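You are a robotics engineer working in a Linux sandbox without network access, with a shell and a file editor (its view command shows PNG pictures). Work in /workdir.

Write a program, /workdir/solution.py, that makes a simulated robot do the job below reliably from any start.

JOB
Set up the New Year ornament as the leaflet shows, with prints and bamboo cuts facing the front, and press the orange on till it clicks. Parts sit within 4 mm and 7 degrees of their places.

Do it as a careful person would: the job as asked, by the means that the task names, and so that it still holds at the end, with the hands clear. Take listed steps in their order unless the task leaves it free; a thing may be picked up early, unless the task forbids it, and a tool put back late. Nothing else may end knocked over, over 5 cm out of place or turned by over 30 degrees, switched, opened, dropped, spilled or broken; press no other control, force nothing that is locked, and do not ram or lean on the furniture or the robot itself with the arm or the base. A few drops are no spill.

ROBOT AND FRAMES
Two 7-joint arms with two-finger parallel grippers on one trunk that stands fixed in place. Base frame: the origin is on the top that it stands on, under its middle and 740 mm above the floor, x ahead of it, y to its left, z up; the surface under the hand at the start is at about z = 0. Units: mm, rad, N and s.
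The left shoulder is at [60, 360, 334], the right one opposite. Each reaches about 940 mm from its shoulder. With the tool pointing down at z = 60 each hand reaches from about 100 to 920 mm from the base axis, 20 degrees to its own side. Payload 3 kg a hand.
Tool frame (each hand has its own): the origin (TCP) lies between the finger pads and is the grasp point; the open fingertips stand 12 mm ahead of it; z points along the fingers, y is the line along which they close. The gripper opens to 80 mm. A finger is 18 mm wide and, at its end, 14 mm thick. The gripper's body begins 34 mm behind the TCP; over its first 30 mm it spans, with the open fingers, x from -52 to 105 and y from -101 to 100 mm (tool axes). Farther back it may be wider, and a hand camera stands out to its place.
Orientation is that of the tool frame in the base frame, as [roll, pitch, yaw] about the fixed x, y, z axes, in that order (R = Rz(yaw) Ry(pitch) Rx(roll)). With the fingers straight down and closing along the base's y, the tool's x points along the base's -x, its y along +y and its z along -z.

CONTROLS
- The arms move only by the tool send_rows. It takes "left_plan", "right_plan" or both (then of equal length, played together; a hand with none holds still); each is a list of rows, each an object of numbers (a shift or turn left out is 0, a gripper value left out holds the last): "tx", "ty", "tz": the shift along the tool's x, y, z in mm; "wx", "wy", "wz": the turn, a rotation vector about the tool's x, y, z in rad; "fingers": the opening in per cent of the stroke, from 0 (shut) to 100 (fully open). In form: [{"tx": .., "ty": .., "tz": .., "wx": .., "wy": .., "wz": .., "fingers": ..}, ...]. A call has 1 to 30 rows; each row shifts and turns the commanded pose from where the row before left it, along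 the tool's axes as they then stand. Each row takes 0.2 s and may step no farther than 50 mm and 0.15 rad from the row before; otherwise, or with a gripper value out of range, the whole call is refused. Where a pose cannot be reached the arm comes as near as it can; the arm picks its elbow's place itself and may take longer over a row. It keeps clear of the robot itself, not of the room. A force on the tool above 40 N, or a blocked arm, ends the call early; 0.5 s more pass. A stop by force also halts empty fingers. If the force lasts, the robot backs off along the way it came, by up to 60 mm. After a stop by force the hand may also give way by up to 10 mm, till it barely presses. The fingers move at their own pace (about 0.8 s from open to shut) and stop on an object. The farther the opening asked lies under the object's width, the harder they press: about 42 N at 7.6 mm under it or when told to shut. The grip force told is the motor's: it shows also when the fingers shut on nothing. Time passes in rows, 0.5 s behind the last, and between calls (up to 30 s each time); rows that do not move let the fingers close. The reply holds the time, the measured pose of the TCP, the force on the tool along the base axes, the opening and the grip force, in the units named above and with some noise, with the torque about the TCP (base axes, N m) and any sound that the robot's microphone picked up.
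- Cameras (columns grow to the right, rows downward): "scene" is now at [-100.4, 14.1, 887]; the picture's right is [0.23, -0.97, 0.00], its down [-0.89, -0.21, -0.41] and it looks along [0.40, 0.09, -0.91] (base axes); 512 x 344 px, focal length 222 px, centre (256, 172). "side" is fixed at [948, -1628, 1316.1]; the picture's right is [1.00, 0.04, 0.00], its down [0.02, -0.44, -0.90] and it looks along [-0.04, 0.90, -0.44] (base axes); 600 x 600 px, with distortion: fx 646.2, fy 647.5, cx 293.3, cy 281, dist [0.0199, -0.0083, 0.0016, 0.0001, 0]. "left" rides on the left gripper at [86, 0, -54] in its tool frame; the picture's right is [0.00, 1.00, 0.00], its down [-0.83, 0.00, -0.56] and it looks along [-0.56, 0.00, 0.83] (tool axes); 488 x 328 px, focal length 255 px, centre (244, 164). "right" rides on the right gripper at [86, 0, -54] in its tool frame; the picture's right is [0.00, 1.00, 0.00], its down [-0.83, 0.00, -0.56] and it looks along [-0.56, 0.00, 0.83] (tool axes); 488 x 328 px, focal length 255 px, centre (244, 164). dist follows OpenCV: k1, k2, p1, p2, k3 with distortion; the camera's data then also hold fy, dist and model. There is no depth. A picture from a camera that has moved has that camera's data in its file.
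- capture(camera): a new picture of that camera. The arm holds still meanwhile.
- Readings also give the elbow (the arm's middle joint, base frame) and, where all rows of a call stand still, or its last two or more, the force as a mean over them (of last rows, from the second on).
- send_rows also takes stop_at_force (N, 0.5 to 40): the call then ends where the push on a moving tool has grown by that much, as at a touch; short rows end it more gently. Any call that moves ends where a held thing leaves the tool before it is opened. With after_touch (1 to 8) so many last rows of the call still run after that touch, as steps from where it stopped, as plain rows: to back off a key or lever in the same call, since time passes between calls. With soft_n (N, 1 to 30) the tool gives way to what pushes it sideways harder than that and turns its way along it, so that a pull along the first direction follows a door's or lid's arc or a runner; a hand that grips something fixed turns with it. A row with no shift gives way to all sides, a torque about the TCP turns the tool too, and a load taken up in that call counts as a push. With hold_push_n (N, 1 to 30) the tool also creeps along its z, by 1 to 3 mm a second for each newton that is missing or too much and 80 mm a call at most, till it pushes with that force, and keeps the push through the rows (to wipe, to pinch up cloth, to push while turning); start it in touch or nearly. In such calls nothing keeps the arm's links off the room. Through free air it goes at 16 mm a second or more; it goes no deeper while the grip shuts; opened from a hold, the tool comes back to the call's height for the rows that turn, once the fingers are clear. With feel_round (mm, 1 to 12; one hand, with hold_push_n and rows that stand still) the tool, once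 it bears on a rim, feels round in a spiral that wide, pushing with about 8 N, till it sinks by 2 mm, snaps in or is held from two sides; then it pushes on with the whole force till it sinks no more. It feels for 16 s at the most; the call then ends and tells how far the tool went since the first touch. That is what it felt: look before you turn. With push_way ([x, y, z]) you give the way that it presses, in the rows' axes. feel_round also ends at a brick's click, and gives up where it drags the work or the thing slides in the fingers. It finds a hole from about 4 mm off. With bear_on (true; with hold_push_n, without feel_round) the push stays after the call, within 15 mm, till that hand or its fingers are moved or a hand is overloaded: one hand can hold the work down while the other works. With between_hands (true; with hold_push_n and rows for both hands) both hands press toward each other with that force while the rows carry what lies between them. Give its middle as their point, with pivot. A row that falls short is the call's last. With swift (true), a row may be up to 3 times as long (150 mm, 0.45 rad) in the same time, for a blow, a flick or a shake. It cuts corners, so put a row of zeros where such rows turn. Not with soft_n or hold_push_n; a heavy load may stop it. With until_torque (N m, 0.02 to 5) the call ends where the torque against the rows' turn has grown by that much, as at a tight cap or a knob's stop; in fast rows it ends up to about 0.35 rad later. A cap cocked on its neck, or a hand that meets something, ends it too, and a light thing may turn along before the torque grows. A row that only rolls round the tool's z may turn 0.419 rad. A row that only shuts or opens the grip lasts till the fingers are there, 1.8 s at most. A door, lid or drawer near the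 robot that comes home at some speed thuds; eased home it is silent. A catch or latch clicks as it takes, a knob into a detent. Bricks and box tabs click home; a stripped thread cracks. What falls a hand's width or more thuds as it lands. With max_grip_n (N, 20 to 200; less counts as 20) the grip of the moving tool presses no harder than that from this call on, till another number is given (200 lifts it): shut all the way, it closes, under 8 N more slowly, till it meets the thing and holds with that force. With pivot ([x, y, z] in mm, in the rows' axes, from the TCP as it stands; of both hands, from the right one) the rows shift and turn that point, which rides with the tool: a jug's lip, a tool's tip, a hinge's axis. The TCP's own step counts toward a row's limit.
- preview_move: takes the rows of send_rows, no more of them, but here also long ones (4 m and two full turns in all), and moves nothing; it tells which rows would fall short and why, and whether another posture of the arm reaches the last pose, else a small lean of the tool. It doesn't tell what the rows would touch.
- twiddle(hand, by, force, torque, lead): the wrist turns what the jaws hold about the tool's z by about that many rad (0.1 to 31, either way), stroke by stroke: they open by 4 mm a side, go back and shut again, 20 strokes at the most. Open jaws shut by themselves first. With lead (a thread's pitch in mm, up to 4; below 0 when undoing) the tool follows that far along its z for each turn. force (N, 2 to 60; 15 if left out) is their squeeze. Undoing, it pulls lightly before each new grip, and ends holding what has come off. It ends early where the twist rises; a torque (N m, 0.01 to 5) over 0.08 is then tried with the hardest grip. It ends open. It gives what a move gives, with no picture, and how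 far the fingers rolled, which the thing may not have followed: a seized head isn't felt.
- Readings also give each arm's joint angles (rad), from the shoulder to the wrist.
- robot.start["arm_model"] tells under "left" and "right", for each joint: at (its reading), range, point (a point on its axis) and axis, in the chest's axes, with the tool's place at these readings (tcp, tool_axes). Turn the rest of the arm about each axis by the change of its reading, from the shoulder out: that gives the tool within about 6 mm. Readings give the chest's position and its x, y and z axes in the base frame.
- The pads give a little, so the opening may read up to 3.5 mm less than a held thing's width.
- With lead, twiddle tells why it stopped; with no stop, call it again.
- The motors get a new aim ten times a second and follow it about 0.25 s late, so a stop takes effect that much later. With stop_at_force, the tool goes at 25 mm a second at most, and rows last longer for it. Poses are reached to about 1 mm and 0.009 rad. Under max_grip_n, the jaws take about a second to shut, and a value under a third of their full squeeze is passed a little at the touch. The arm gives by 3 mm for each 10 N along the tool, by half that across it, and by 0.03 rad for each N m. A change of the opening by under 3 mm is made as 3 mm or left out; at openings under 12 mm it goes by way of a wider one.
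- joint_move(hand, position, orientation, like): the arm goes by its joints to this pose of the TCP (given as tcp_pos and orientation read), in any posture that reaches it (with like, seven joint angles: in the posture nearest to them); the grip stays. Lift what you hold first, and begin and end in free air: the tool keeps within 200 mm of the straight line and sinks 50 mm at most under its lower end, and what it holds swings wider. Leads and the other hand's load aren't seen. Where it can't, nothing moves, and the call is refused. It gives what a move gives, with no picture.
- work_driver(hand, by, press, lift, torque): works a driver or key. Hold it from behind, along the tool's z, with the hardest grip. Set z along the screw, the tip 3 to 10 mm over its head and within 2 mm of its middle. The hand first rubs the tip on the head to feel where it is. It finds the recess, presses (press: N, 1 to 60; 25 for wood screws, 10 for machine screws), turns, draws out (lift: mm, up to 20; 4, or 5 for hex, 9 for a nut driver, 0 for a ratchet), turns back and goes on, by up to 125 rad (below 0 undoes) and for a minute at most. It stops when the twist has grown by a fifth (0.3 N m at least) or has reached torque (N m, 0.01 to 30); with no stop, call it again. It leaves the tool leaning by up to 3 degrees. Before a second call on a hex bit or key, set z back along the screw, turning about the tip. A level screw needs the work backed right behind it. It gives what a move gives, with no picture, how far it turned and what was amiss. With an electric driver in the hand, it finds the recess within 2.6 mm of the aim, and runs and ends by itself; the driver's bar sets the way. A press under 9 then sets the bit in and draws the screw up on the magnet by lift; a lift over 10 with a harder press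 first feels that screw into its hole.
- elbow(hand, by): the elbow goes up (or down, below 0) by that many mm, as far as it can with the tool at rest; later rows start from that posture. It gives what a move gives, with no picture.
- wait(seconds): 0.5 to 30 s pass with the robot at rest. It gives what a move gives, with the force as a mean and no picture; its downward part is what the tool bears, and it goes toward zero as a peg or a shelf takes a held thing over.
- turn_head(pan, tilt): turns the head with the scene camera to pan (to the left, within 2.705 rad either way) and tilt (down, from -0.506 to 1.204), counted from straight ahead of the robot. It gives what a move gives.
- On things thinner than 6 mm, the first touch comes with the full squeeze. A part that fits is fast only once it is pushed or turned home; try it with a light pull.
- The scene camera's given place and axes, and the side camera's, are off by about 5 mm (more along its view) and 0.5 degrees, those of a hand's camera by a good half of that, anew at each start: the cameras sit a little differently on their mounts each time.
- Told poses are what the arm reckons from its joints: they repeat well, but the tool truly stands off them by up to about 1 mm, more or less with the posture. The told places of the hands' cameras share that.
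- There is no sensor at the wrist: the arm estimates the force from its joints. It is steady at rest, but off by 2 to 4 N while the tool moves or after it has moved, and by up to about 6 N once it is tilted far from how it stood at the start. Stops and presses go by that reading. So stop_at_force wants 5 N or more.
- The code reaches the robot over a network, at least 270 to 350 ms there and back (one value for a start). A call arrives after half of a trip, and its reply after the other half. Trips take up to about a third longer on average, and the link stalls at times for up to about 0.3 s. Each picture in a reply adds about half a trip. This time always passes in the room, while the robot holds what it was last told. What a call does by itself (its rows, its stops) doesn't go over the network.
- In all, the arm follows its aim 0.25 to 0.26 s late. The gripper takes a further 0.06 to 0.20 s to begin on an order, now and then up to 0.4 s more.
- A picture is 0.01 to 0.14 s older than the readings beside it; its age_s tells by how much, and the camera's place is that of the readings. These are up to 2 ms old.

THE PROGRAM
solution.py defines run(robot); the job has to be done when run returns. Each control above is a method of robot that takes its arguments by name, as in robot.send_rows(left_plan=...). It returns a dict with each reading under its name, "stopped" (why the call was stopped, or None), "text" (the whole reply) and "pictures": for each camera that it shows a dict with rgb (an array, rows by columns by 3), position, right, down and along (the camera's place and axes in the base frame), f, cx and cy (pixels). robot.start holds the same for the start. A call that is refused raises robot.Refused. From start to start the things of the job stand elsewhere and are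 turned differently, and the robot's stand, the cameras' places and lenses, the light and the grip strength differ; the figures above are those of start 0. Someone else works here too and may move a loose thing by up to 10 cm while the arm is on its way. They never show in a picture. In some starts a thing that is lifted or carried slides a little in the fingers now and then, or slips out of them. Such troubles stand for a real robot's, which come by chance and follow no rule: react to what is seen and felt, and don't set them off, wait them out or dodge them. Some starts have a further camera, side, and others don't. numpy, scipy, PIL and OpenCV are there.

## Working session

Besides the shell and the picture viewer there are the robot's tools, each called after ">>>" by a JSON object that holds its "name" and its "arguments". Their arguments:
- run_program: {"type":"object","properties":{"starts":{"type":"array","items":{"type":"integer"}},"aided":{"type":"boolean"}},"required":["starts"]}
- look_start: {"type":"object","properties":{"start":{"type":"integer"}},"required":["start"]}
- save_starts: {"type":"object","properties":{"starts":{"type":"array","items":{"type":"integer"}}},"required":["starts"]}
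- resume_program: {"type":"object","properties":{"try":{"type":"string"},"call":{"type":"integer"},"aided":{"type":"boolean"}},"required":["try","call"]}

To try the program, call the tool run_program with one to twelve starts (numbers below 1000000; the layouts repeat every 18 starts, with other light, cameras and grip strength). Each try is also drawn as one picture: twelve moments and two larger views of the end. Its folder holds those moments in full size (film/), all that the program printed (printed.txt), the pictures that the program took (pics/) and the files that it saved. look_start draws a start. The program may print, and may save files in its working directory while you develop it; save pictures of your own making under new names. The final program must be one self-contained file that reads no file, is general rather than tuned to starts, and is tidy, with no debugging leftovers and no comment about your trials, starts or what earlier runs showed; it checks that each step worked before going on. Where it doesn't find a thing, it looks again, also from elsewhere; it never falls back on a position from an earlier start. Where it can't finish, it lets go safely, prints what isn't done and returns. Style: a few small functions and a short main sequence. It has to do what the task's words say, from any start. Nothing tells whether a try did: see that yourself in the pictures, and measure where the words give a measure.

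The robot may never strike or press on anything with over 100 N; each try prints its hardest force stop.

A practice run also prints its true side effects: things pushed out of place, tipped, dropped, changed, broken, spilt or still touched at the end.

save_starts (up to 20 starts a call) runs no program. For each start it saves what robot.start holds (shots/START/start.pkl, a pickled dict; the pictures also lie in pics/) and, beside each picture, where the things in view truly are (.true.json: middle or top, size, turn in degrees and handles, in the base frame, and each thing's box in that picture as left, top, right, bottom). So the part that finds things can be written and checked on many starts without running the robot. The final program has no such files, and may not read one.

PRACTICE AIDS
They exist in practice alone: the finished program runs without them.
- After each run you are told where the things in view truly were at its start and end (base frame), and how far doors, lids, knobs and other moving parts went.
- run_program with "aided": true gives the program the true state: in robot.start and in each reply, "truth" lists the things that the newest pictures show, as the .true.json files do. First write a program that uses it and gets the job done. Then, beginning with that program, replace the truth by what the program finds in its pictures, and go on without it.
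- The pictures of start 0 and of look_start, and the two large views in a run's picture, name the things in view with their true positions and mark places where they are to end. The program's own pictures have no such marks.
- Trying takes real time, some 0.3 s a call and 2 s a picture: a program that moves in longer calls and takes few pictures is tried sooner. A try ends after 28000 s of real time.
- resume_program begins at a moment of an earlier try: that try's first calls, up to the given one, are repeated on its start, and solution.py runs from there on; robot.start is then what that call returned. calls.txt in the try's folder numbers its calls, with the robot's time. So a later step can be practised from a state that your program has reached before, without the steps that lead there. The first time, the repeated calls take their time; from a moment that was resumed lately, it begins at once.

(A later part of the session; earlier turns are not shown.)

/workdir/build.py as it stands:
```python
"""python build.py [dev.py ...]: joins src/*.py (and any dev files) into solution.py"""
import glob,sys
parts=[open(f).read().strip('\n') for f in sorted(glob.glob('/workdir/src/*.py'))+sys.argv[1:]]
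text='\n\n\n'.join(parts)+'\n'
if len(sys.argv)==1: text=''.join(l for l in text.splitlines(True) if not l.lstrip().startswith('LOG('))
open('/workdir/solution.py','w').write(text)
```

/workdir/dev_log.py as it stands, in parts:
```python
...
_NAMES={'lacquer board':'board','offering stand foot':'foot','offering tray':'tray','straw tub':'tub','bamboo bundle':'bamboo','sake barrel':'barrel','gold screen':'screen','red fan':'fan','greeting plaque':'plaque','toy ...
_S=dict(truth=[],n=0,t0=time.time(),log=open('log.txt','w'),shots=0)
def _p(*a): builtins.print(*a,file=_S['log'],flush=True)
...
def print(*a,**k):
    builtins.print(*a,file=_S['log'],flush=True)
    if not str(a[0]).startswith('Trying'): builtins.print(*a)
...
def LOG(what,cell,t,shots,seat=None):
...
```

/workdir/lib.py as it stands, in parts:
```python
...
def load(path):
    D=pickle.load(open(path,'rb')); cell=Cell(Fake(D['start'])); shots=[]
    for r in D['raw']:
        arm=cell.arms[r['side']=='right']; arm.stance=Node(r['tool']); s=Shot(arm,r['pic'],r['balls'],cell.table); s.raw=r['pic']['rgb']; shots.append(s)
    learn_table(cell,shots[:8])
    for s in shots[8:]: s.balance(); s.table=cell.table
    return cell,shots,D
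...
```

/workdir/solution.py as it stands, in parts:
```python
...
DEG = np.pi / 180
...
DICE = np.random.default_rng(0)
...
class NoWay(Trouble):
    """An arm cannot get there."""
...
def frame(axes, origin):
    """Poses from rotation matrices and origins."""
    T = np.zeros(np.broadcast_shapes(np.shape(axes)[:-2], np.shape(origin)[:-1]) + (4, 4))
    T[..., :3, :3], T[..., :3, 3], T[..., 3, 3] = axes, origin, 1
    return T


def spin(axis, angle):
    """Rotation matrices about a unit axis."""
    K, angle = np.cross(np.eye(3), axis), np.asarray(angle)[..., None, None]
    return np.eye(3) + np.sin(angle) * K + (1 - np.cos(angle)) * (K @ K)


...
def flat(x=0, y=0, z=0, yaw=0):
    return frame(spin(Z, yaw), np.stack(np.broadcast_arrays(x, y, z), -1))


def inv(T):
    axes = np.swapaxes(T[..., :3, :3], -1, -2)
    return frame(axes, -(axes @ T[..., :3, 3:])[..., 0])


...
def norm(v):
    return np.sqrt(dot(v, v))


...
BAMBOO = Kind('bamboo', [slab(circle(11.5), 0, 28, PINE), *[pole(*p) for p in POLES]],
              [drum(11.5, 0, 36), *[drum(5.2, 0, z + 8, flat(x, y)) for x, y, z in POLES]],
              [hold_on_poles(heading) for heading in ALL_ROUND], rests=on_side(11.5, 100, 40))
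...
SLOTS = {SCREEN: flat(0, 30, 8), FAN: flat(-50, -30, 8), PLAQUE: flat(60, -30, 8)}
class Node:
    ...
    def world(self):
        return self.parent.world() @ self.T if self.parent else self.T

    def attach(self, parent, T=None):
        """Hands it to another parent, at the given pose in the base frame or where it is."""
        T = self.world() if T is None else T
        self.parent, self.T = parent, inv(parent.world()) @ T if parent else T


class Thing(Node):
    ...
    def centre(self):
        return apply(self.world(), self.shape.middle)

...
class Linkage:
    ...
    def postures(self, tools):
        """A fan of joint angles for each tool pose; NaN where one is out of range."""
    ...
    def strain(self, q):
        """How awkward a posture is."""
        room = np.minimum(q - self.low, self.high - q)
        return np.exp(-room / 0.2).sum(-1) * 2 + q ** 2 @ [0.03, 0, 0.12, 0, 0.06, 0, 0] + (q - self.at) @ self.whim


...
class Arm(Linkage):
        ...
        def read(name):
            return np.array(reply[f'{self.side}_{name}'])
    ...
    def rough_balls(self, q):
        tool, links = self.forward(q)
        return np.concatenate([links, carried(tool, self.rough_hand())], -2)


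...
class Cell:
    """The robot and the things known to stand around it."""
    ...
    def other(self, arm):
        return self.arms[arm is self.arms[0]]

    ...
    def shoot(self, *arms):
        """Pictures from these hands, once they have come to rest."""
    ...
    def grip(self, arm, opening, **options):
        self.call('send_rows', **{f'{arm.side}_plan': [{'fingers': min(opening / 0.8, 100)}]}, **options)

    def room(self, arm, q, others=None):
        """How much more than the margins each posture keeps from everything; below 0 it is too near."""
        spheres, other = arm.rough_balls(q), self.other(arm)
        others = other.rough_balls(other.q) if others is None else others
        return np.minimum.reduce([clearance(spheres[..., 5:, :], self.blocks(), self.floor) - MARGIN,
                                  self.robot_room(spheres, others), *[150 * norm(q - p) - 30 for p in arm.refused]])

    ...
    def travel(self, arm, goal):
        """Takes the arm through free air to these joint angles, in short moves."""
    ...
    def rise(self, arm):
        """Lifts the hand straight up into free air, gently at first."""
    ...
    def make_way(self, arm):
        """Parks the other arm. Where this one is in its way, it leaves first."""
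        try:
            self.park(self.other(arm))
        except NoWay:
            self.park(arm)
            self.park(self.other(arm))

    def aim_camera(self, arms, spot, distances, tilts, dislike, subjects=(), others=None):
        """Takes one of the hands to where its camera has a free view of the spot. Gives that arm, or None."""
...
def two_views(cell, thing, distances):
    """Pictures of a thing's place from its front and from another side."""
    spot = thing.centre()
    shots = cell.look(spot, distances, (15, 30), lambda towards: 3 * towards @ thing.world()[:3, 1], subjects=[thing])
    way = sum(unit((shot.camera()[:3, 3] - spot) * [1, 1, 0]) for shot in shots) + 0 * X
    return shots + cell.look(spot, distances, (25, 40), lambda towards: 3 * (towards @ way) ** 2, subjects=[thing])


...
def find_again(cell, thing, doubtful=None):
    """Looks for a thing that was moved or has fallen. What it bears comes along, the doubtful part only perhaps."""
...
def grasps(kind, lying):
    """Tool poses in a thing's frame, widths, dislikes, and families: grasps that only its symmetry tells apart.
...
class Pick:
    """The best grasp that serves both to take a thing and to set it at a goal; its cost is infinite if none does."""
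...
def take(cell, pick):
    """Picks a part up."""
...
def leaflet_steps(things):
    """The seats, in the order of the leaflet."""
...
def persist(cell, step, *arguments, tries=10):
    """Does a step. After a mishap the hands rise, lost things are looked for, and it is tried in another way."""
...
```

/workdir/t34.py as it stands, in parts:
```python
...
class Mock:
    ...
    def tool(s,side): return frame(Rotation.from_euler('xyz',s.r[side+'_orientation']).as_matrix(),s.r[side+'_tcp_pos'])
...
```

```bash
cd /workdir && cat > dev_drop0.py <<'EOF'
def _tilted(cell,arm,spot,tilts,low):
    thing=arm.load; best=None
    for tilt in tilts:
        for yaw in DICE.permutation(12)*30:
            for az in DICE.permutation(12)*30:
                R=spin(Z,yaw*DEG)@spin(spin(Z,az*DEG)@X,tilt*DEG); z=low-(thing.shape.corners@R[2]).min()
                G=frame(R,np.r_[spot[:2]-(R@thing.shape.middle)[:2],z]); tool=G@inv(thing.T)
                if tool[2,2]>(0.3 if low>200 else -0.3): continue
                Q=arm.postures(tool); Q=Q[np.isfinite(Q).all(1)]
                if not len(Q): continue
                Q=Q[np.argsort(arm.strain(Q)+norm(Q-arm.q))[:6]]; Q=Q[cell.room(arm,Q)>0]
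                if len(Q): return Q[0]
    raise NoWay('no tilted pose')
def _drop(cell,thing,under,tilt):
    pick=Pick(cell,thing)
    if tilt>60 or under:
        c=pick.taking.cost+(60*DEG-abs(np.arcsin(grasps(thing.kind,False)[0][:,2,0])))*8+grasps(thing.kind,False)[2]; a,k=np.unravel_index(c.argmin(),c.shape); H=grasps(thing.kind,False)
        pick.arm,pick.q,pick.hold,pick.width,pick.opening=cell.arms[a],pick.taking.q[a,k],H[0][k],H[1][k],pick.taking.opening[k]
    if pick.cost==np.inf: return
    take(cell,pick); arm=pick.arm; s=np.sign(arm.points[0,1])
    if under:
        try:
            cell.travel(arm,_tilted(cell,arm,np.array([400,s*60.]),(130,115,100,85),260))
            c=thing.centre(); o=cell.aim_camera([cell.other(arm)],c,(130,170,220),(20,40,60,75),lambda w:6*w@thing.world()[:3,2],[thing],arm.rough_balls(arm.q))
            if o: LOG('under',cell,thing,cell.shoot(o,arm))
        except NoWay as e: _p('under failed',e)
        cell.make_way(arm)
    spot=np.array([DICE.uniform(220,480),s*DICE.uniform(-50,420)])
    for more in range(0,200,20):
        try: q=_tilted(cell,arm,spot,(tilt,tilt*.7,tilt*.4,0),112+more); break
        except NoWay: pass
    cell.travel(arm,q); T=thing.world(); arm.load=None; thing.attach(None,flat(*arm.tool[:2,3])); cell.things.remove(thing)
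    cell.grip(arm,arm.width+14); cell.grip(arm,0); _p('dropped',thing.name,T[:3,3],'tilt %.0f'%(np.arccos(T[2,2])/DEG)); cell.grip(arm,60)
    old=[u for u in _S['truth'] if _NAMES.get(u['name'],u['name'])==thing.name]
    far=two_views(cell,thing,(350,420)); new=[u for u in _S['truth'] if _NAMES.get(u['name'],u['name'])==thing.name and all(u['centre']!=v['centre'] for v in old)]
    cell.things.append(thing); LOG('far',cell,thing,far); cell.things.remove(thing)
    if new:
        u=new[0]; _p('truth',u); thing.T=flat(*u['centre'][:2],u['centre'][2]-thing.shape.middle[2]); near=two_views(cell,thing,(220,280,340))
        cell.things.append(thing); LOG('near',cell,thing,near); cell.things.remove(thing)
def _run(robot):
    global DICE
    cell=Cell(robot); persist(cell,survey,tries=2); seed=int(robot.start['left_tcp_pos'][0]*10); DICE=np.random.default_rng(seed); mode=seed%3; _p('mode',mode)
    seats=leaflet_steps(cell.things); order=[seats[k].thing for k in DICE.permutation(13) if k!=1]+[seats[1].thing]
    for thing in order:
        for attempt in range(2):
            try:
                for arm in cell.arms: cell.rise(arm)
                _drop(cell,thing,mode==0 and thing.kind not in (BAMBOO,*SLOTS),0 if mode==1 else DICE.uniform(20,120)); break
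            except Trouble as e:
                _p('failed',thing.name,e)
                for arm in cell.arms:
                    if arm.load: arm.load.attach(None); cell.things.remove(arm.load); arm.load=None; cell.grip(arm,70)
                if thing not in cell.things: break
                try: find_again(cell,thing) if isinstance(e,Lost) and not thing.parent and 0 else None
                except Trouble: break
EOF
python - <<'EOF'
import pickle
for n in range(18,57):
    s=pickle.load(open(f'/workdir/shots/{n}/start.pkl','rb')); print(n,int(s['left_tcp_pos'][0]*10)%3,end='; ')
EOF
python build.py dev_log.py dev_drop0.py; python -c "import ast;ast.parse(open('solution.py').read())"
```

```text
18 1; 19 1; 20 1; 21 0; 22 1; 23 0; 24 0; 25 2; 26 0; 27 1; 28 0; 29 1; 30 0; 31 1; 32 2; 33 1; 34 1; 35 1; 36 1; 37 0; 38 2; 39 2; 40 1; 41 1; 42 1; 43 1; 44 1; 45 2; 46 2; 47 2; 48 0; 49 2; 50 0; 51 2; 52 0; 53 0; 54 2; 55 0; 56 0; 
```

>>> {"name": "run_program", "arguments": {"starts": [21,23,26,19,20,22,27,31,38,45,46,49], "aided": true}}

```text
start 21: the program ran to its end; ended at 1114 s after 542 calls; force stops 0; side effects: none; picture: runs/024_start21/film.png
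truly, at the start (base frame, mm): lacquer board middle [419.0, 36.0, 16.0], turned 2.0 degrees; offering stand foot middle [341.0, 309.0, 22.0], turned 145.0 degrees; offering tray middle [328.0, 468.0, 15.0], turned -136.0 degrees; large mochi middle [307.0, 188.0, 17.0], turned 45.0 degrees; small mochi middle [110.0, 137.0, 15.0], turned 126.0 degrees; straw tub middle [237.0, -293.0, 17.0], turned 50.0 degrees; bamboo bundle middle [310.0, -105.0, 50.0], turned -63.0 degrees; straw tub middle [187.0, 113.0, 17.0], turned -147.0 degrees; bamboo bundle middle [282.0, -237.0, 50.0], turned -143.0 degrees; sake barrel middle [352.0, -226.0, 18.0], turned 109.0 degrees; gold screen middle [533.0, -197.0, 71.0], turned -73.0 degrees; red fan middle [461.0, -167.0, 61.0], turned -73.0 degrees; greeting plaque middle [493.0, -272.0, 41.0], turned -73.0 degrees; toy orange middle [438.0, 492.0, 12.0], turned -165.0 degrees; leaflet middle [701.0, 180.0, 133.0], turned -97.0 degrees; ornament holder middle [504.0, -206.0, 14.0], turned -73.0 degrees
truly, at the end (base frame, mm):

start 23: the program ran to its end; ended at 1315 s after 629 calls; force stops 0; side effects: none; picture: runs/024_start23/film.png
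truly, at the start (base frame, mm): lacquer board middle [324.0, -8.0, 16.0], turned -176.0 degrees; offering stand foot middle [169.0, 168.0, 22.0], turned 64.0 degrees; offering tray middle [471.0, 459.0, 15.0], turned -174.0 degrees; large mochi middle [260.0, 241.0, 17.0], turned -11.0 degrees; small mochi middle [330.0, 474.0, 15.0], turned 23.0 degrees; straw tub middle [255.0, -370.0, 17.0], turned 30.0 degrees; bamboo bundle middle [299.0, -151.0, 50.0], turned -63.0 degrees; straw tub middle [258.0, -210.0, 17.0], turned 136.0 degrees; bamboo bundle middle [312.0, -245.0, 50.0], turned -164.0 degrees; sake barrel middle [75.0, -72.0, 18.0], turned -105.0 degrees; gold screen middle [479.0, -311.0, 71.0], turned -101.0 degrees; red fan middle [429.0, -251.0, 61.0], turned -101.0 degrees; greeting plaque middle [409.0, -359.0, 41.0], turned -101.0 degrees; toy orange middle [360.0, 172.0, 12.0], turned -106.0 degrees; leaflet middle [627.0, 109.0, 133.0], turned -93.0 degrees; ornament holder middle [450.0, -306.0, 14.0], turned -101.0 degrees
truly, at the end (base frame, mm): lacquer board middle [324.0, -8.0, 16.0], turned -176.0 degrees; offering stand foot middle [422.0, -363.0, 30.0], turned -88.0 degrees; offering tray middle [288.0, 356.0, 15.0], turned 145.0 degrees; large mochi middle [441.0, -141.0, 17.0], turned -138.0 degrees; small mochi middle [401.0, 22.0, 34.0], turned 8.0 degrees; bamboo bundle middle [337.0, -111.0, 18.0], turned -60.0 degrees; straw tub middle [183.0, 277.0, 17.0], turned -94.0 degrees; bamboo bundle middle [284.0, 340.0, 22.0], turned 71.0 degrees; sake barrel middle [499.0, -66.0, 16.0], turned 98.0 degrees; gold screen middle [481.0, -312.0, 71.0], turned -101.0 degrees; red fan middle [427.0, -251.0, 61.0], turned -101.0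 degrees; greeting plaque middle [303.0, -437.0, 3.0], turned -53.0 degrees; toy orange middle [522.0, 170.0, 12.0], turned 4.0 degrees; ornament holder middle [450.0, -306.0, 14.0], turned -101.0 degrees; leaflet middle [627.0, 109.0, 133.0], turned -93.0 degrees

start 26: the program ran to its end; ended at 1141 s after 599 calls; force stops 0; side effects: none; picture: runs/024_start26/film.png
truly, at the start (base frame, mm): lacquer board middle [306.0, 51.0, 16.0], turned -175.0 degrees; offering stand foot middle [247.0, 283.0, 22.0], turned -77.0 degrees; offering tray middle [233.0, 450.0, 15.0], turned 72.0 degrees; large mochi middle [419.0, 381.0, 17.0], turned -88.0 degrees; small mochi middle [406.0, 240.0, 15.0], turned 172.0 degrees; straw tub middle [321.0, 195.0, 17.0], turned -66.0 degrees; bamboo bundle middle [286.0, -131.0, 50.0], turned -37.0 degrees; straw tub middle [192.0, -111.0, 17.0], turned -106.0 degrees; bamboo bundle middle [337.0, -188.0, 50.0], turned -141.0 degrees; sake barrel middle [323.0, -355.0, 18.0], turned 28.0 degrees; gold screen middle [546.0, -224.0, 71.0], turned -113.0 degrees; red fan middle [510.0, -155.0, 61.0], turned -113.0 degrees; greeting plaque middle [467.0, -256.0, 41.0], turned -113.0 degrees; toy orange middle [444.0, 482.0, 12.0], turned -157.0 degrees; leaflet middle [687.0, 193.0, 133.0], turned -96.0 degrees; ornament holder middle [518.0, -213.0, 14.0], turned -113.0 degrees
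truly, at the end (base frame, mm): lacquer board middle [306.0, 51.0, 16.0], turned -175.0 degrees; offering stand foot middle [286.0, -318.0, 27.0], turned 86.0 degrees; offering tray middle [476.0, 476.0, 15.0], turned 143.0 degrees; large mochi middle [525.0, 263.0, 17.0], turned -149.0 degrees; small mochi middle [169.0, 340.0, 14.0], turned 116.0 degrees; bamboo bundle middle [311.0, 0.0, 25.0], turned 59.0 degrees; bamboo bundle middle [437.0, -241.0, 11.0], turned -160.0 degrees; sake barrel middle [283.0, -261.0, 16.0], turned -82.0 degrees; gold screen middle [350.0, 177.0, 36.0], turned -151.0 degrees; red fan middle [510.0, -155.0, 61.0], turned -113.0 degrees; greeting plaque middle [383.0, 327.0, 3.0], turned 120.0 degrees; toy orange middle [417.0, 518.0, 12.0], turned -156.0 degrees; leaflet middle [687.0, 193.0, 133.0], turned -96.0 degrees; ornament holder middle [518.0, -213.0, 14.0], turned -113.0 degrees

start 19: the program ran to its end; ended at 1134 s after 572 calls; force stops 0; side effects: none; picture: runs/024_start19/film.png
truly, at the start (base frame, mm): lacquer board middle [345.0, 164.0, 16.0], turned -99.0 degrees; offering stand foot middle [505.0, 140.0, 22.0], turned -22.0 degrees; offering tray middle [226.0, 422.0, 15.0], turned 59.0 degrees; large mochi middle [559.0, 248.0, 17.0], turned 92.0 degrees; small mochi middle [474.0, 515.0, 15.0], turned 101.0 degrees; straw tub middle [166.0, 18.0, 17.0], turned -146.0 degrees; bamboo bundle middle [294.0, -84.0, 50.0], turned -80.0 degrees; straw tub middle [187.0, -103.0, 17.0], turned -59.0 degrees; bamboo bundle middle [368.0, -160.0, 50.0], turned -124.0 degrees; sake barrel middle [251.0, -38.0, 18.0], turned 94.0 degrees; gold screen middle [559.0, -175.0, 71.0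], turned -75.0 degrees; red fan middle [488.0, -142.0, 61.0], turned -75.0 degrees; greeting plaque middle [517.0, -248.0, 41.0], turned -75.0 degrees; toy orange middle [412.0, 354.0, 12.0], turned -52.0 degrees; leaflet middle [718.0, 320.0, 133.0], turned -89.0 degrees; ornament holder middle [530.0, -182.0, 14.0], turned -75.0 degrees
truly, at the end (base frame, mm): lacquer board middle [345.0, 164.0, 16.0], turned -99.0 degrees; offering stand foot middle [479.0, 85.0, 27.0], turned 68.0 degrees; offering tray middle [319.0, 192.0, 37.0], turned -159.0 degrees; large mochi middle [317.0, 404.0, 17.0], turned 15.0 degrees; small mochi middle [452.0, -15.0, 14.0], turned -36.0 degrees; straw tub middle [417.0, -48.0, 17.0], turned 8.0 degrees; bamboo bundle middle [194.0, 293.0, 11.0], turned 81.0 degrees; straw tub middle [231.0, 169.0, 17.0], turned -58.0 degrees; bamboo bundle middle [315.0, 117.0, 64.0], turned 89.0 degrees; sake barrel middle [213.0, 36.0, 18.0], turned -42.0 degrees; gold screen middle [400.0, 395.0, 22.0], turned 28.0 degrees; red fan middle [488.0, -141.0, 61.0], turned -75.0 degrees; greeting plaque middle [298.0, 466.0, 3.0], turned 110.0 degrees; toy orange middle [280.0, -262.0, 14.0], turned -55.0 degrees; leaflet middle [718.0, 320.0, 133.0], turned -89.0 degrees

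start 20: the program ran to its end; ended at 1105 s after 576 calls; force stops 0; side effects: none; picture: runs/024_start20/film.png
truly, at the start (base frame, mm): lacquer board middle [421.0, -51.0, 16.0], turned -84.0 degrees; offering stand foot middle [236.0, -64.0, 22.0], turned -5.0 degrees; offering tray middle [116.0, 150.0, 15.0], turned -7.0 degrees; large mochi middle [452.0, 185.0, 17.0], turned -74.0 degrees; small mochi middle [381.0, 338.0, 15.0], turned -171.0 degrees; straw tub middle [136.0, -43.0, 17.0], turned -42.0 degrees; bamboo bundle middle [252.0, -367.0, 50.0], turned -58.0 degrees; straw tub middle [346.0, -317.0, 17.0], turned -119.0 degrees; bamboo bundle middle [350.0, -401.0, 50.0], turned -155.0 degrees; sake barrel middle [215.0, -213.0, 18.0], turned 167.0 degrees; gold screen middle [506.0, -455.0, 71.0], turned -76.0 degrees; red fan middle [436.0, -421.0, 61.0], turned -76.0 degrees; greeting plaque middle [462.0, -528.0, 41.0], turned -76.0 degrees; toy orange middle [297.0, 148.0, 12.0], turned 141.0 degrees; leaflet middle [675.0, -51.0, 133.0], turned -103.0 degrees; ornament holder middle [477.0, -462.0, 14.0], turned -76.0 degrees
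truly, at the end (base frame, mm): lacquer board middle [421.0, -51.0, 16.0], turned -84.0 degrees; offering stand foot middle [399.0, 268.0, 22.0], turned -81.0 degrees; offering tray middle [410.0, -265.0, 13.0], turned -142.0 degrees; large mochi middle [396.0, -179.0, 31.0], turned 132.0 degrees; small mochi middle [381.0, 338.0, 15.0], turned -171.0 degrees; straw tub middle [279.0, 341.0, 17.0], turned 8.0 degrees; bamboo bundle middle [345.0, -331.0, 10.0], turned -148.0 degrees; straw tub middle [335.0, 328.0, 17.0], turned 28.0 degrees; bamboo bundle middle [289.0, -281.0, 11.0], turned 168.0 degrees; sake barrel middle [260.0, 174.0, 16.0], turned 54.0 degrees; gold screen middle [319.0, -347.0, 17.0], turned 139.0 degrees; red fan middle [436.0, -421.0, 61.0], turned -76.0 degrees; greeting plaque middle [384.0, -356.0, 12.0], turned 129.0 degrees; toy orange middle [72.0, -539.0, 12.0], turned -13.0 degrees; ornament holder middle [477.0, -462.0, 14.0], turned -76.0 degrees

start 22: the program ran to its end; ended at 967 s after 500 calls; force stops 0; side effects: none; picture: runs/024_start22/film.png
truly, at the start (base frame, mm): lacquer board middle [353.0, 9.0, 16.0], turned -87.0 degrees; offering stand foot middle [507.0, 78.0, 22.0], turned -170.0 degrees; offering tray middle [195.0, 221.0, 15.0], turned 91.0 degrees; large mochi middle [373.0, 398.0, 17.0], turned 150.0 degrees; small mochi middle [192.0, 66.0, 15.0], turned -141.0 degrees; straw tub middle [164.0, -22.0, 17.0], turned -158.0 degrees; bamboo bundle middle [330.0, -242.0, 50.0], turned -43.0 degrees; straw tub middle [233.0, -364.0, 17.0], turned 155.0 degrees; bamboo bundle middle [446.0, -254.0, 50.0], turned -94.0 degrees; sake barrel middle [392.0, -361.0, 18.0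], turned -64.0 degrees; gold screen middle [579.0, -316.0, 71.0], turned -78.0 degrees; red fan middle [510.0, -280.0, 61.0], turned -78.0 degrees; greeting plaque middle [533.0, -387.0, 41.0], turned -78.0 degrees; toy orange middle [445.0, 335.0, 12.0], turned -91.0 degrees; leaflet middle [672.0, 174.0, 133.0], turned -87.0 degrees; ornament holder middle [550.0, -322.0, 14.0], turned -78.0 degrees
truly, at the end (base frame, mm): lacquer board middle [353.0, 9.0, 16.0], turned -87.0 degrees; offering stand foot middle [457.0, -335.0, 27.0], turned -6.0 degrees; offering tray middle [291.0, -170.0, 17.0], turned 175.0 degrees; large mochi middle [256.0, -396.0, 17.0], turned 30.0 degrees; small mochi middle [367.0, -335.0, 14.0], turned 166.0 degrees; straw tub middle [138.0, -30.0, 17.0], turned -156.0 degrees; bamboo bundle middle [232.0, 288.0, 50.0], turned 148.0 degrees; straw tub middle [494.0, 49.0, 17.0], turned -174.0 degrees; bamboo bundle middle [461.0, -290.0, 12.0], turned 180.0 degrees; sake barrel middle [191.0, 28.0, 16.0], turned -7.0 degrees; gold screen middle [416.0, -264.0, 45.0], turned 113.0 degrees; red fan middle [512.0, -279.0, 61.0], turned -78.0 degrees; greeting plaque middle [412.0, 33.0, 47.0], turned 150.0 degrees; toy orange middle [373.0, -383.0, 12.0], turned -87.0 degrees; ornament holder middle [550.0, -322.0, 14.0], turned -78.0 degrees

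start 27: the program ran to its end; ended at 1004 s after 500 calls; force stops 0; side effects: none; picture: runs/024_start27/film.png
truly, at the start (base frame, mm): lacquer board middle [372.0, 83.0, 16.0], turned -95.0 degrees; offering stand foot middle [409.0, 307.0, 22.0], turned 36.0 degrees; offering tray middle [294.0, 426.0, 15.0], turned -108.0 degrees; large mochi middle [177.0, 218.0, 17.0], turned 171.0 degrees; small mochi middle [520.0, 81.0, 15.0], turned -13.0 degrees; straw tub middle [543.0, -4.0, 17.0], turned 116.0 degrees; bamboo bundle middle [405.0, -104.0, 50.0], turned -94.0 degrees; straw tub middle [157.0, 40.0, 17.0], turned 147.0 degrees; bamboo bundle middle [398.0, -237.0, 50.0], turned -141.0 degrees; sake barrel middle [353.0, -120.0, 18.0], turned -119.0 degrees; gold screen middle [585.0, -219.0, 71.0], turned -79.0 degrees; red fan middle [517.0, -181.0, 61.0], turned -79.0 degrees; greeting plaque middle [538.0, -290.0, 41.0], turned -79.0 degrees; leaflet middle [688.0, 298.0, 133.0], turned -90.0 degrees; ornament holder middle [556.0, -225.0, 14.0], turned -79.0 degrees
truly, at the end (base frame, mm): lacquer board middle [372.0, 83.0, 16.0], turned -95.0 degrees; offering stand foot middle [389.0, -401.0, 22.0], turned 120.0 degrees; offering tray middle [351.0, -170.0, 15.0], turned -62.0 degrees; large mochi middle [474.0, -302.0, 17.0], turned 151.0 degrees; small mochi middle [235.0, -92.0, 15.0], turned 104.0 degrees; straw tub middle [225.0, -400.0, 17.0], turned -179.0 degrees; bamboo bundle middle [251.0, 387.0, 11.0], turned 21.0 degrees; straw tub middle [148.0, 41.0, 17.0], turned 132.0 degrees; bamboo bundle middle [443.0, -391.0, 11.0], turned -135.0 degrees; sake barrel middle [346.0, -94.0, 18.0],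 turned -123.0 degrees; gold screen middle [208.0, 122.0, 21.0], turned -86.0 degrees; red fan middle [517.0, -181.0, 61.0], turned -79.0 degrees; greeting plaque middle [244.0, -22.0, 33.0], turned -150.0 degrees; toy orange middle [354.0, 5.0, 27.0], turned 145.0 degrees

start 31: the program ran to its end; ended at 952 s after 495 calls; force stops 0; side effects: none; picture: runs/024_start31/film.png
truly, at the start (base frame, mm): lacquer board middle [349.0, 154.0, 16.0], turned -88.0 degrees; offering stand foot middle [480.0, 382.0, 22.0], turned -123.0 degrees; offering tray middle [346.0, 543.0, 15.0], turned -61.0 degrees; large mochi middle [528.0, 262.0, 17.0], turned -5.0 degrees; small mochi middle [486.0, 90.0, 15.0], turned -59.0 degrees; straw tub middle [182.0, 177.0, 17.0], turned -46.0 degrees; bamboo bundle middle [254.0, -123.0, 50.0], turned -95.0 degrees; straw tub middle [198.0, 88.0, 17.0], turned -59.0 degrees; bamboo bundle middle [300.0, -118.0, 50.0], turned -160.0 degrees; sake barrel middle [599.0, -148.0, 18.0], turned 61.0 degrees; gold screen middle [472.0, -177.0, 71.0], turned -92.0 degrees; red fan middle [415.0, -124.0, 61.0], turned -92.0 degrees; greeting plaque middle [410.0, -234.0, 41.0], turned -92.0 degrees; toy orange middle [379.0, 437.0, 12.0], turned 154.0 degrees; leaflet middle [697.0, 305.0, 133.0], turned -92.0 degrees; ornament holder middle [442.0, -175.0, 14.0], turned -92.0 degrees
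truly, at the end (base frame, mm):

start 38: the program ran to its end; ended at 1325 s after 659 calls; force stops 0; side effects: none; picture: runs/024_start38/film.png
truly, at the start (base frame, mm): lacquer board middle [421.0, -51.0, 16.0], turned -84.0 degrees; offering stand foot middle [236.0, -64.0, 22.0], turned -5.0 degrees; offering tray middle [116.0, 150.0, 15.0], turned -7.0 degrees; large mochi middle [452.0, 185.0, 17.0], turned -74.0 degrees; small mochi middle [381.0, 338.0, 15.0], turned -171.0 degrees; straw tub middle [136.0, -43.0, 17.0], turned -42.0 degrees; bamboo bundle middle [252.0, -367.0, 50.0], turned -58.0 degrees; straw tub middle [346.0, -317.0, 17.0], turned -119.0 degrees; bamboo bundle middle [350.0, -401.0, 50.0], turned -155.0 degrees; sake barrel middle [215.0, -213.0, 18.0], turned 167.0 degrees; gold screen middle [506.0, -455.0, 71.0], turned -76.0 degrees; red fan middle [436.0, -421.0, 61.0], turned -76.0 degrees; greeting plaque middle [462.0, -528.0, 41.0], turned -76.0 degrees; toy orange middle [297.0, 148.0, 12.0], turned 141.0 degrees; leaflet middle [675.0, -51.0, 133.0], turned -103.0 degrees; ornament holder middle [477.0, -462.0, 14.0], turned -76.0 degrees
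truly, at the end (base frame, mm): lacquer board middle [421.0, -51.0, 16.0], turned -84.0 degrees; offering stand foot middle [279.0, -25.0, 22.0], turned -7.0 degrees; offering tray middle [317.0, -169.0, 19.0], turned 55.0 degrees; large mochi middle [430.0, 356.0, 17.0], turned -100.0 degrees; small mochi middle [362.0, 377.0, 15.0], turned -178.0 degrees; straw tub middle [453.0, 113.0, 17.0], turned -55.0 degrees; bamboo bundle middle [390.0, 18.0, 25.0], turned -11.0 degrees; straw tub middle [420.0, 418.0, 17.0], turned 114.0 degrees; bamboo bundle middle [376.0, 292.0, 11.0], turned 94.0 degrees; sake barrel middle [82.0, 16.0, 16.0], turned -7.0 degrees; gold screen middle [449.0, -61.0, 36.0], turned -11.0 degrees; red fan middle [435.0, -421.0, 61.0], turned -76.0 degrees; greeting plaque middle [461.0, -528.0, 41.0], turned -76.0 degrees; toy orange middle [432.0, -537.0, 12.0], turned 94.0 degrees; leaflet middle [675.0, -51.0, 133.0], turned -103.0 degrees; ornament holder middle [476.0, -462.0, 14.0], turned -76.0 degrees

start 45: the program ran to its end; ended at 983 s after 501 calls; force stops 0; side effects: none; picture: runs/024_start45/film.png
truly, at the start (base frame, mm): lacquer board middle [372.0, 83.0, 16.0], turned -95.0 degrees; offering stand foot middle [409.0, 307.0, 22.0], turned 36.0 degrees; offering tray middle [294.0, 426.0, 15.0], turned -108.0 degrees; large mochi middle [177.0, 218.0, 17.0], turned 171.0 degrees; small mochi middle [520.0, 81.0, 15.0], turned -13.0 degrees; straw tub middle [543.0, -4.0, 17.0], turned 116.0 degrees; bamboo bundle middle [405.0, -104.0, 50.0], turned -94.0 degrees; straw tub middle [157.0, 40.0, 17.0], turned 147.0 degrees; bamboo bundle middle [398.0, -237.0, 50.0], turned -141.0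 degrees; sake barrel middle [353.0, -120.0, 18.0], turned -119.0 degrees; gold screen middle [585.0, -219.0, 71.0], turned -79.0 degrees; red fan middle [517.0, -181.0, 61.0], turned -79.0 degrees; greeting plaque middle [538.0, -290.0, 41.0], turned -79.0 degrees; toy orange middle [538.0, 243.0, 12.0], turned 75.0 degrees; leaflet middle [688.0, 298.0, 133.0], turned -90.0 degrees; ornament holder middle [556.0, -225.0, 14.0], turned -79.0 degrees
truly, at the end (base frame, mm): lacquer board middle [372.0, 83.0, 16.0], turned -95.0 degrees; offering stand foot middle [182.0, 284.0, 27.0], turned -73.0 degrees; offering tray middle [280.0, -231.0, 15.0], turned -92.0 degrees; large mochi middle [177.0, 218.0, 17.0], turned 171.0 degrees; small mochi middle [319.0, -86.0, 15.0], turned 0.0 degrees; straw tub middle [571.0, 311.0, 17.0], turned -10.0 degrees; bamboo bundle middle [413.0, -30.0, 25.0], turned 175.0 degrees; straw tub middle [156.0, 28.0, 17.0], turned -63.0 degrees; bamboo bundle middle [191.0, 43.0, 11.0], turned -150.0 degrees; sake barrel middle [378.0, -118.0, 18.0], turned -100.0 degrees; gold screen middle [489.0, 264.0, 31.0], turned -167.0 degrees; red fan middle [517.0, -181.0, 61.0], turned -79.0 degrees; greeting plaque middle [374.0, 140.0, 17.0], turned -90.0 degrees; toy orange middle [424.0, -216.0, 12.0], turned -179.0 degrees; leaflet middle [688.0, 298.0, 133.0], turned -90.0 degrees

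start 46: the program ran to its end; ended at 1099 s after 555 calls; force stops 0; side effects: ny barrel on the floor; picture: runs/024_start46/film.png
truly, at the start (base frame, mm): lacquer board middle [358.0, 69.0, 16.0], turned -19.0 degrees; offering stand foot middle [353.0, 278.0, 22.0], turned 171.0 degrees; offering tray middle [191.0, 521.0, 15.0], turned 166.0 degrees; large mochi middle [256.0, 257.0, 17.0], turned 129.0 degrees; small mochi middle [514.0, 284.0, 15.0], turned 34.0 degrees; straw tub middle [115.0, -174.0, 17.0], turned -88.0 degrees; bamboo bundle middle [329.0, -115.0, 50.0], turned -100.0 degrees; straw tub middle [201.0, -214.0, 17.0], turned 130.0 degrees; bamboo bundle middle [308.0, -180.0, 50.0], turned -163.0 degrees; sake barrel middle [575.0, -216.0, 18.0], turned 107.0 degrees; gold screen middle [482.0, -252.0, 71.0], turned -86.0 degrees; red fan middle [419.0, -206.0, 61.0], turned -86.0 degrees; greeting plaque middle [426.0, -316.0, 41.0], turned -86.0 degrees; toy orange middle [442.0, 400.0, 12.0], turned -79.0 degrees; leaflet middle [683.0, 308.0, 133.0], turned -90.0 degrees; ornament holder middle [452.0, -254.0, 14.0], turned -86.0 degrees
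truly, at the end (base frame, mm): lacquer board middle [358.0, 69.0, 16.0], turned -19.0 degrees; offering stand foot middle [19.0, 227.0, 27.0], turned 53.0 degrees; offering tray middle [340.0, 48.0, 37.0], turned -56.0 degrees; large mochi middle [326.0, -231.0, 17.0], turned -97.0 degrees; small mochi middle [527.0, 255.0, 14.0], turned 122.0 degrees; straw tub middle [499.0, -10.0, 17.0], turned 77.0 degrees; bamboo bundle middle [250.0, -454.0, 11.0], turned 117.0 degrees; straw tub middle [307.0, -56.0, 17.0], turned 164.0 degrees; bamboo bundle middle [355.0, 165.0, 21.0], turned 135.0 degrees; sake barrel middle [79.0, -927.0, -722.0], turned 135.0 degrees; gold screen middle [527.0, -217.0, 21.0], turned -68.0 degrees; red fan middle [420.0, -206.0, 61.0], turned -86.0 degrees; greeting plaque middle [573.0, 46.0, 3.0], turned -53.0 degrees; toy orange middle [309.0, 268.0, 12.0], turned 31.0 degrees; ornament holder middle [452.0, -254.0, 14.0], turned -86.0 degrees

start 49: the program ran to its end; ended at 1059 s after 536 calls; force stops 0; side effects: ny tub1 on the floor; picture: runs/024_start49/film.png
truly, at the start (base frame, mm): lacquer board middle [349.0, 155.0, 16.0], turned -88.0 degrees; offering stand foot middle [480.0, 382.0, 22.0], turned -123.0 degrees; offering tray middle [346.0, 543.0, 15.0], turned -61.0 degrees; large mochi middle [528.0, 262.0, 17.0], turned -5.0 degrees; small mochi middle [486.0, 90.0, 15.0], turned -59.0 degrees; straw tub middle [182.0, 177.0, 17.0], turned -46.0 degrees; bamboo bundle middle [254.0, -122.0, 50.0], turned -95.0 degrees; straw tub middle [198.0, 88.0, 17.0], turned -59.0 degrees; bamboo bundle middle [300.0, -117.0, 50.0], turned -160.0 degrees; sake barrel middle [599.0, -148.0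, 18.0], turned 61.0 degrees; gold screen middle [472.0, -176.0, 71.0], turned -92.0 degrees; red fan middle [415.0, -124.0, 61.0], turned -92.0 degrees; greeting plaque middle [410.0, -234.0, 41.0], turned -92.0 degrees; toy orange middle [379.0, 437.0, 12.0], turned 154.0 degrees; leaflet middle [696.0, 306.0, 133.0], turned -92.0 degrees; ornament holder middle [443.0, -175.0, 14.0], turned -92.0 degrees
truly, at the end (base frame, mm): lacquer board middle [349.0, 155.0, 16.0], turned -88.0 degrees; offering stand foot middle [383.0, 98.0, 40.0], turned 16.0 degrees; offering tray middle [331.0, 400.0, 15.0], turned -91.0 degrees; large mochi middle [374.0, -304.0, 22.0], turned 27.0 degrees; small mochi middle [355.0, -111.0, 15.0], turned -58.0 degrees; straw tub middle [-979.0, 56.0, -723.0], turned -43.0 degrees; bamboo bundle middle [440.0, -16.0, 19.0], turned -22.0 degrees; straw tub middle [403.0, 154.0, 31.0], turned -101.0 degrees; bamboo bundle middle [235.0, -321.0, 10.0], turned 21.0 degrees; sake barrel middle [630.0, -86.0, 18.0], turned 61.0 degrees; gold screen middle [287.0, 94.0, 24.0], turned -76.0 degrees; red fan middle [415.0, -124.0, 61.0], turned -92.0 degrees; greeting plaque middle [465.0, -10.0, 3.0], turned -91.0 degrees; toy orange middle [412.0, 465.0, 12.0], turned 159.0 degrees; ornament holder middle [443.0, -175.0, 14.0], turned -92.0 degrees; leaflet middle [696.0, 306.0, 133.0], turned -92.0 degrees
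```

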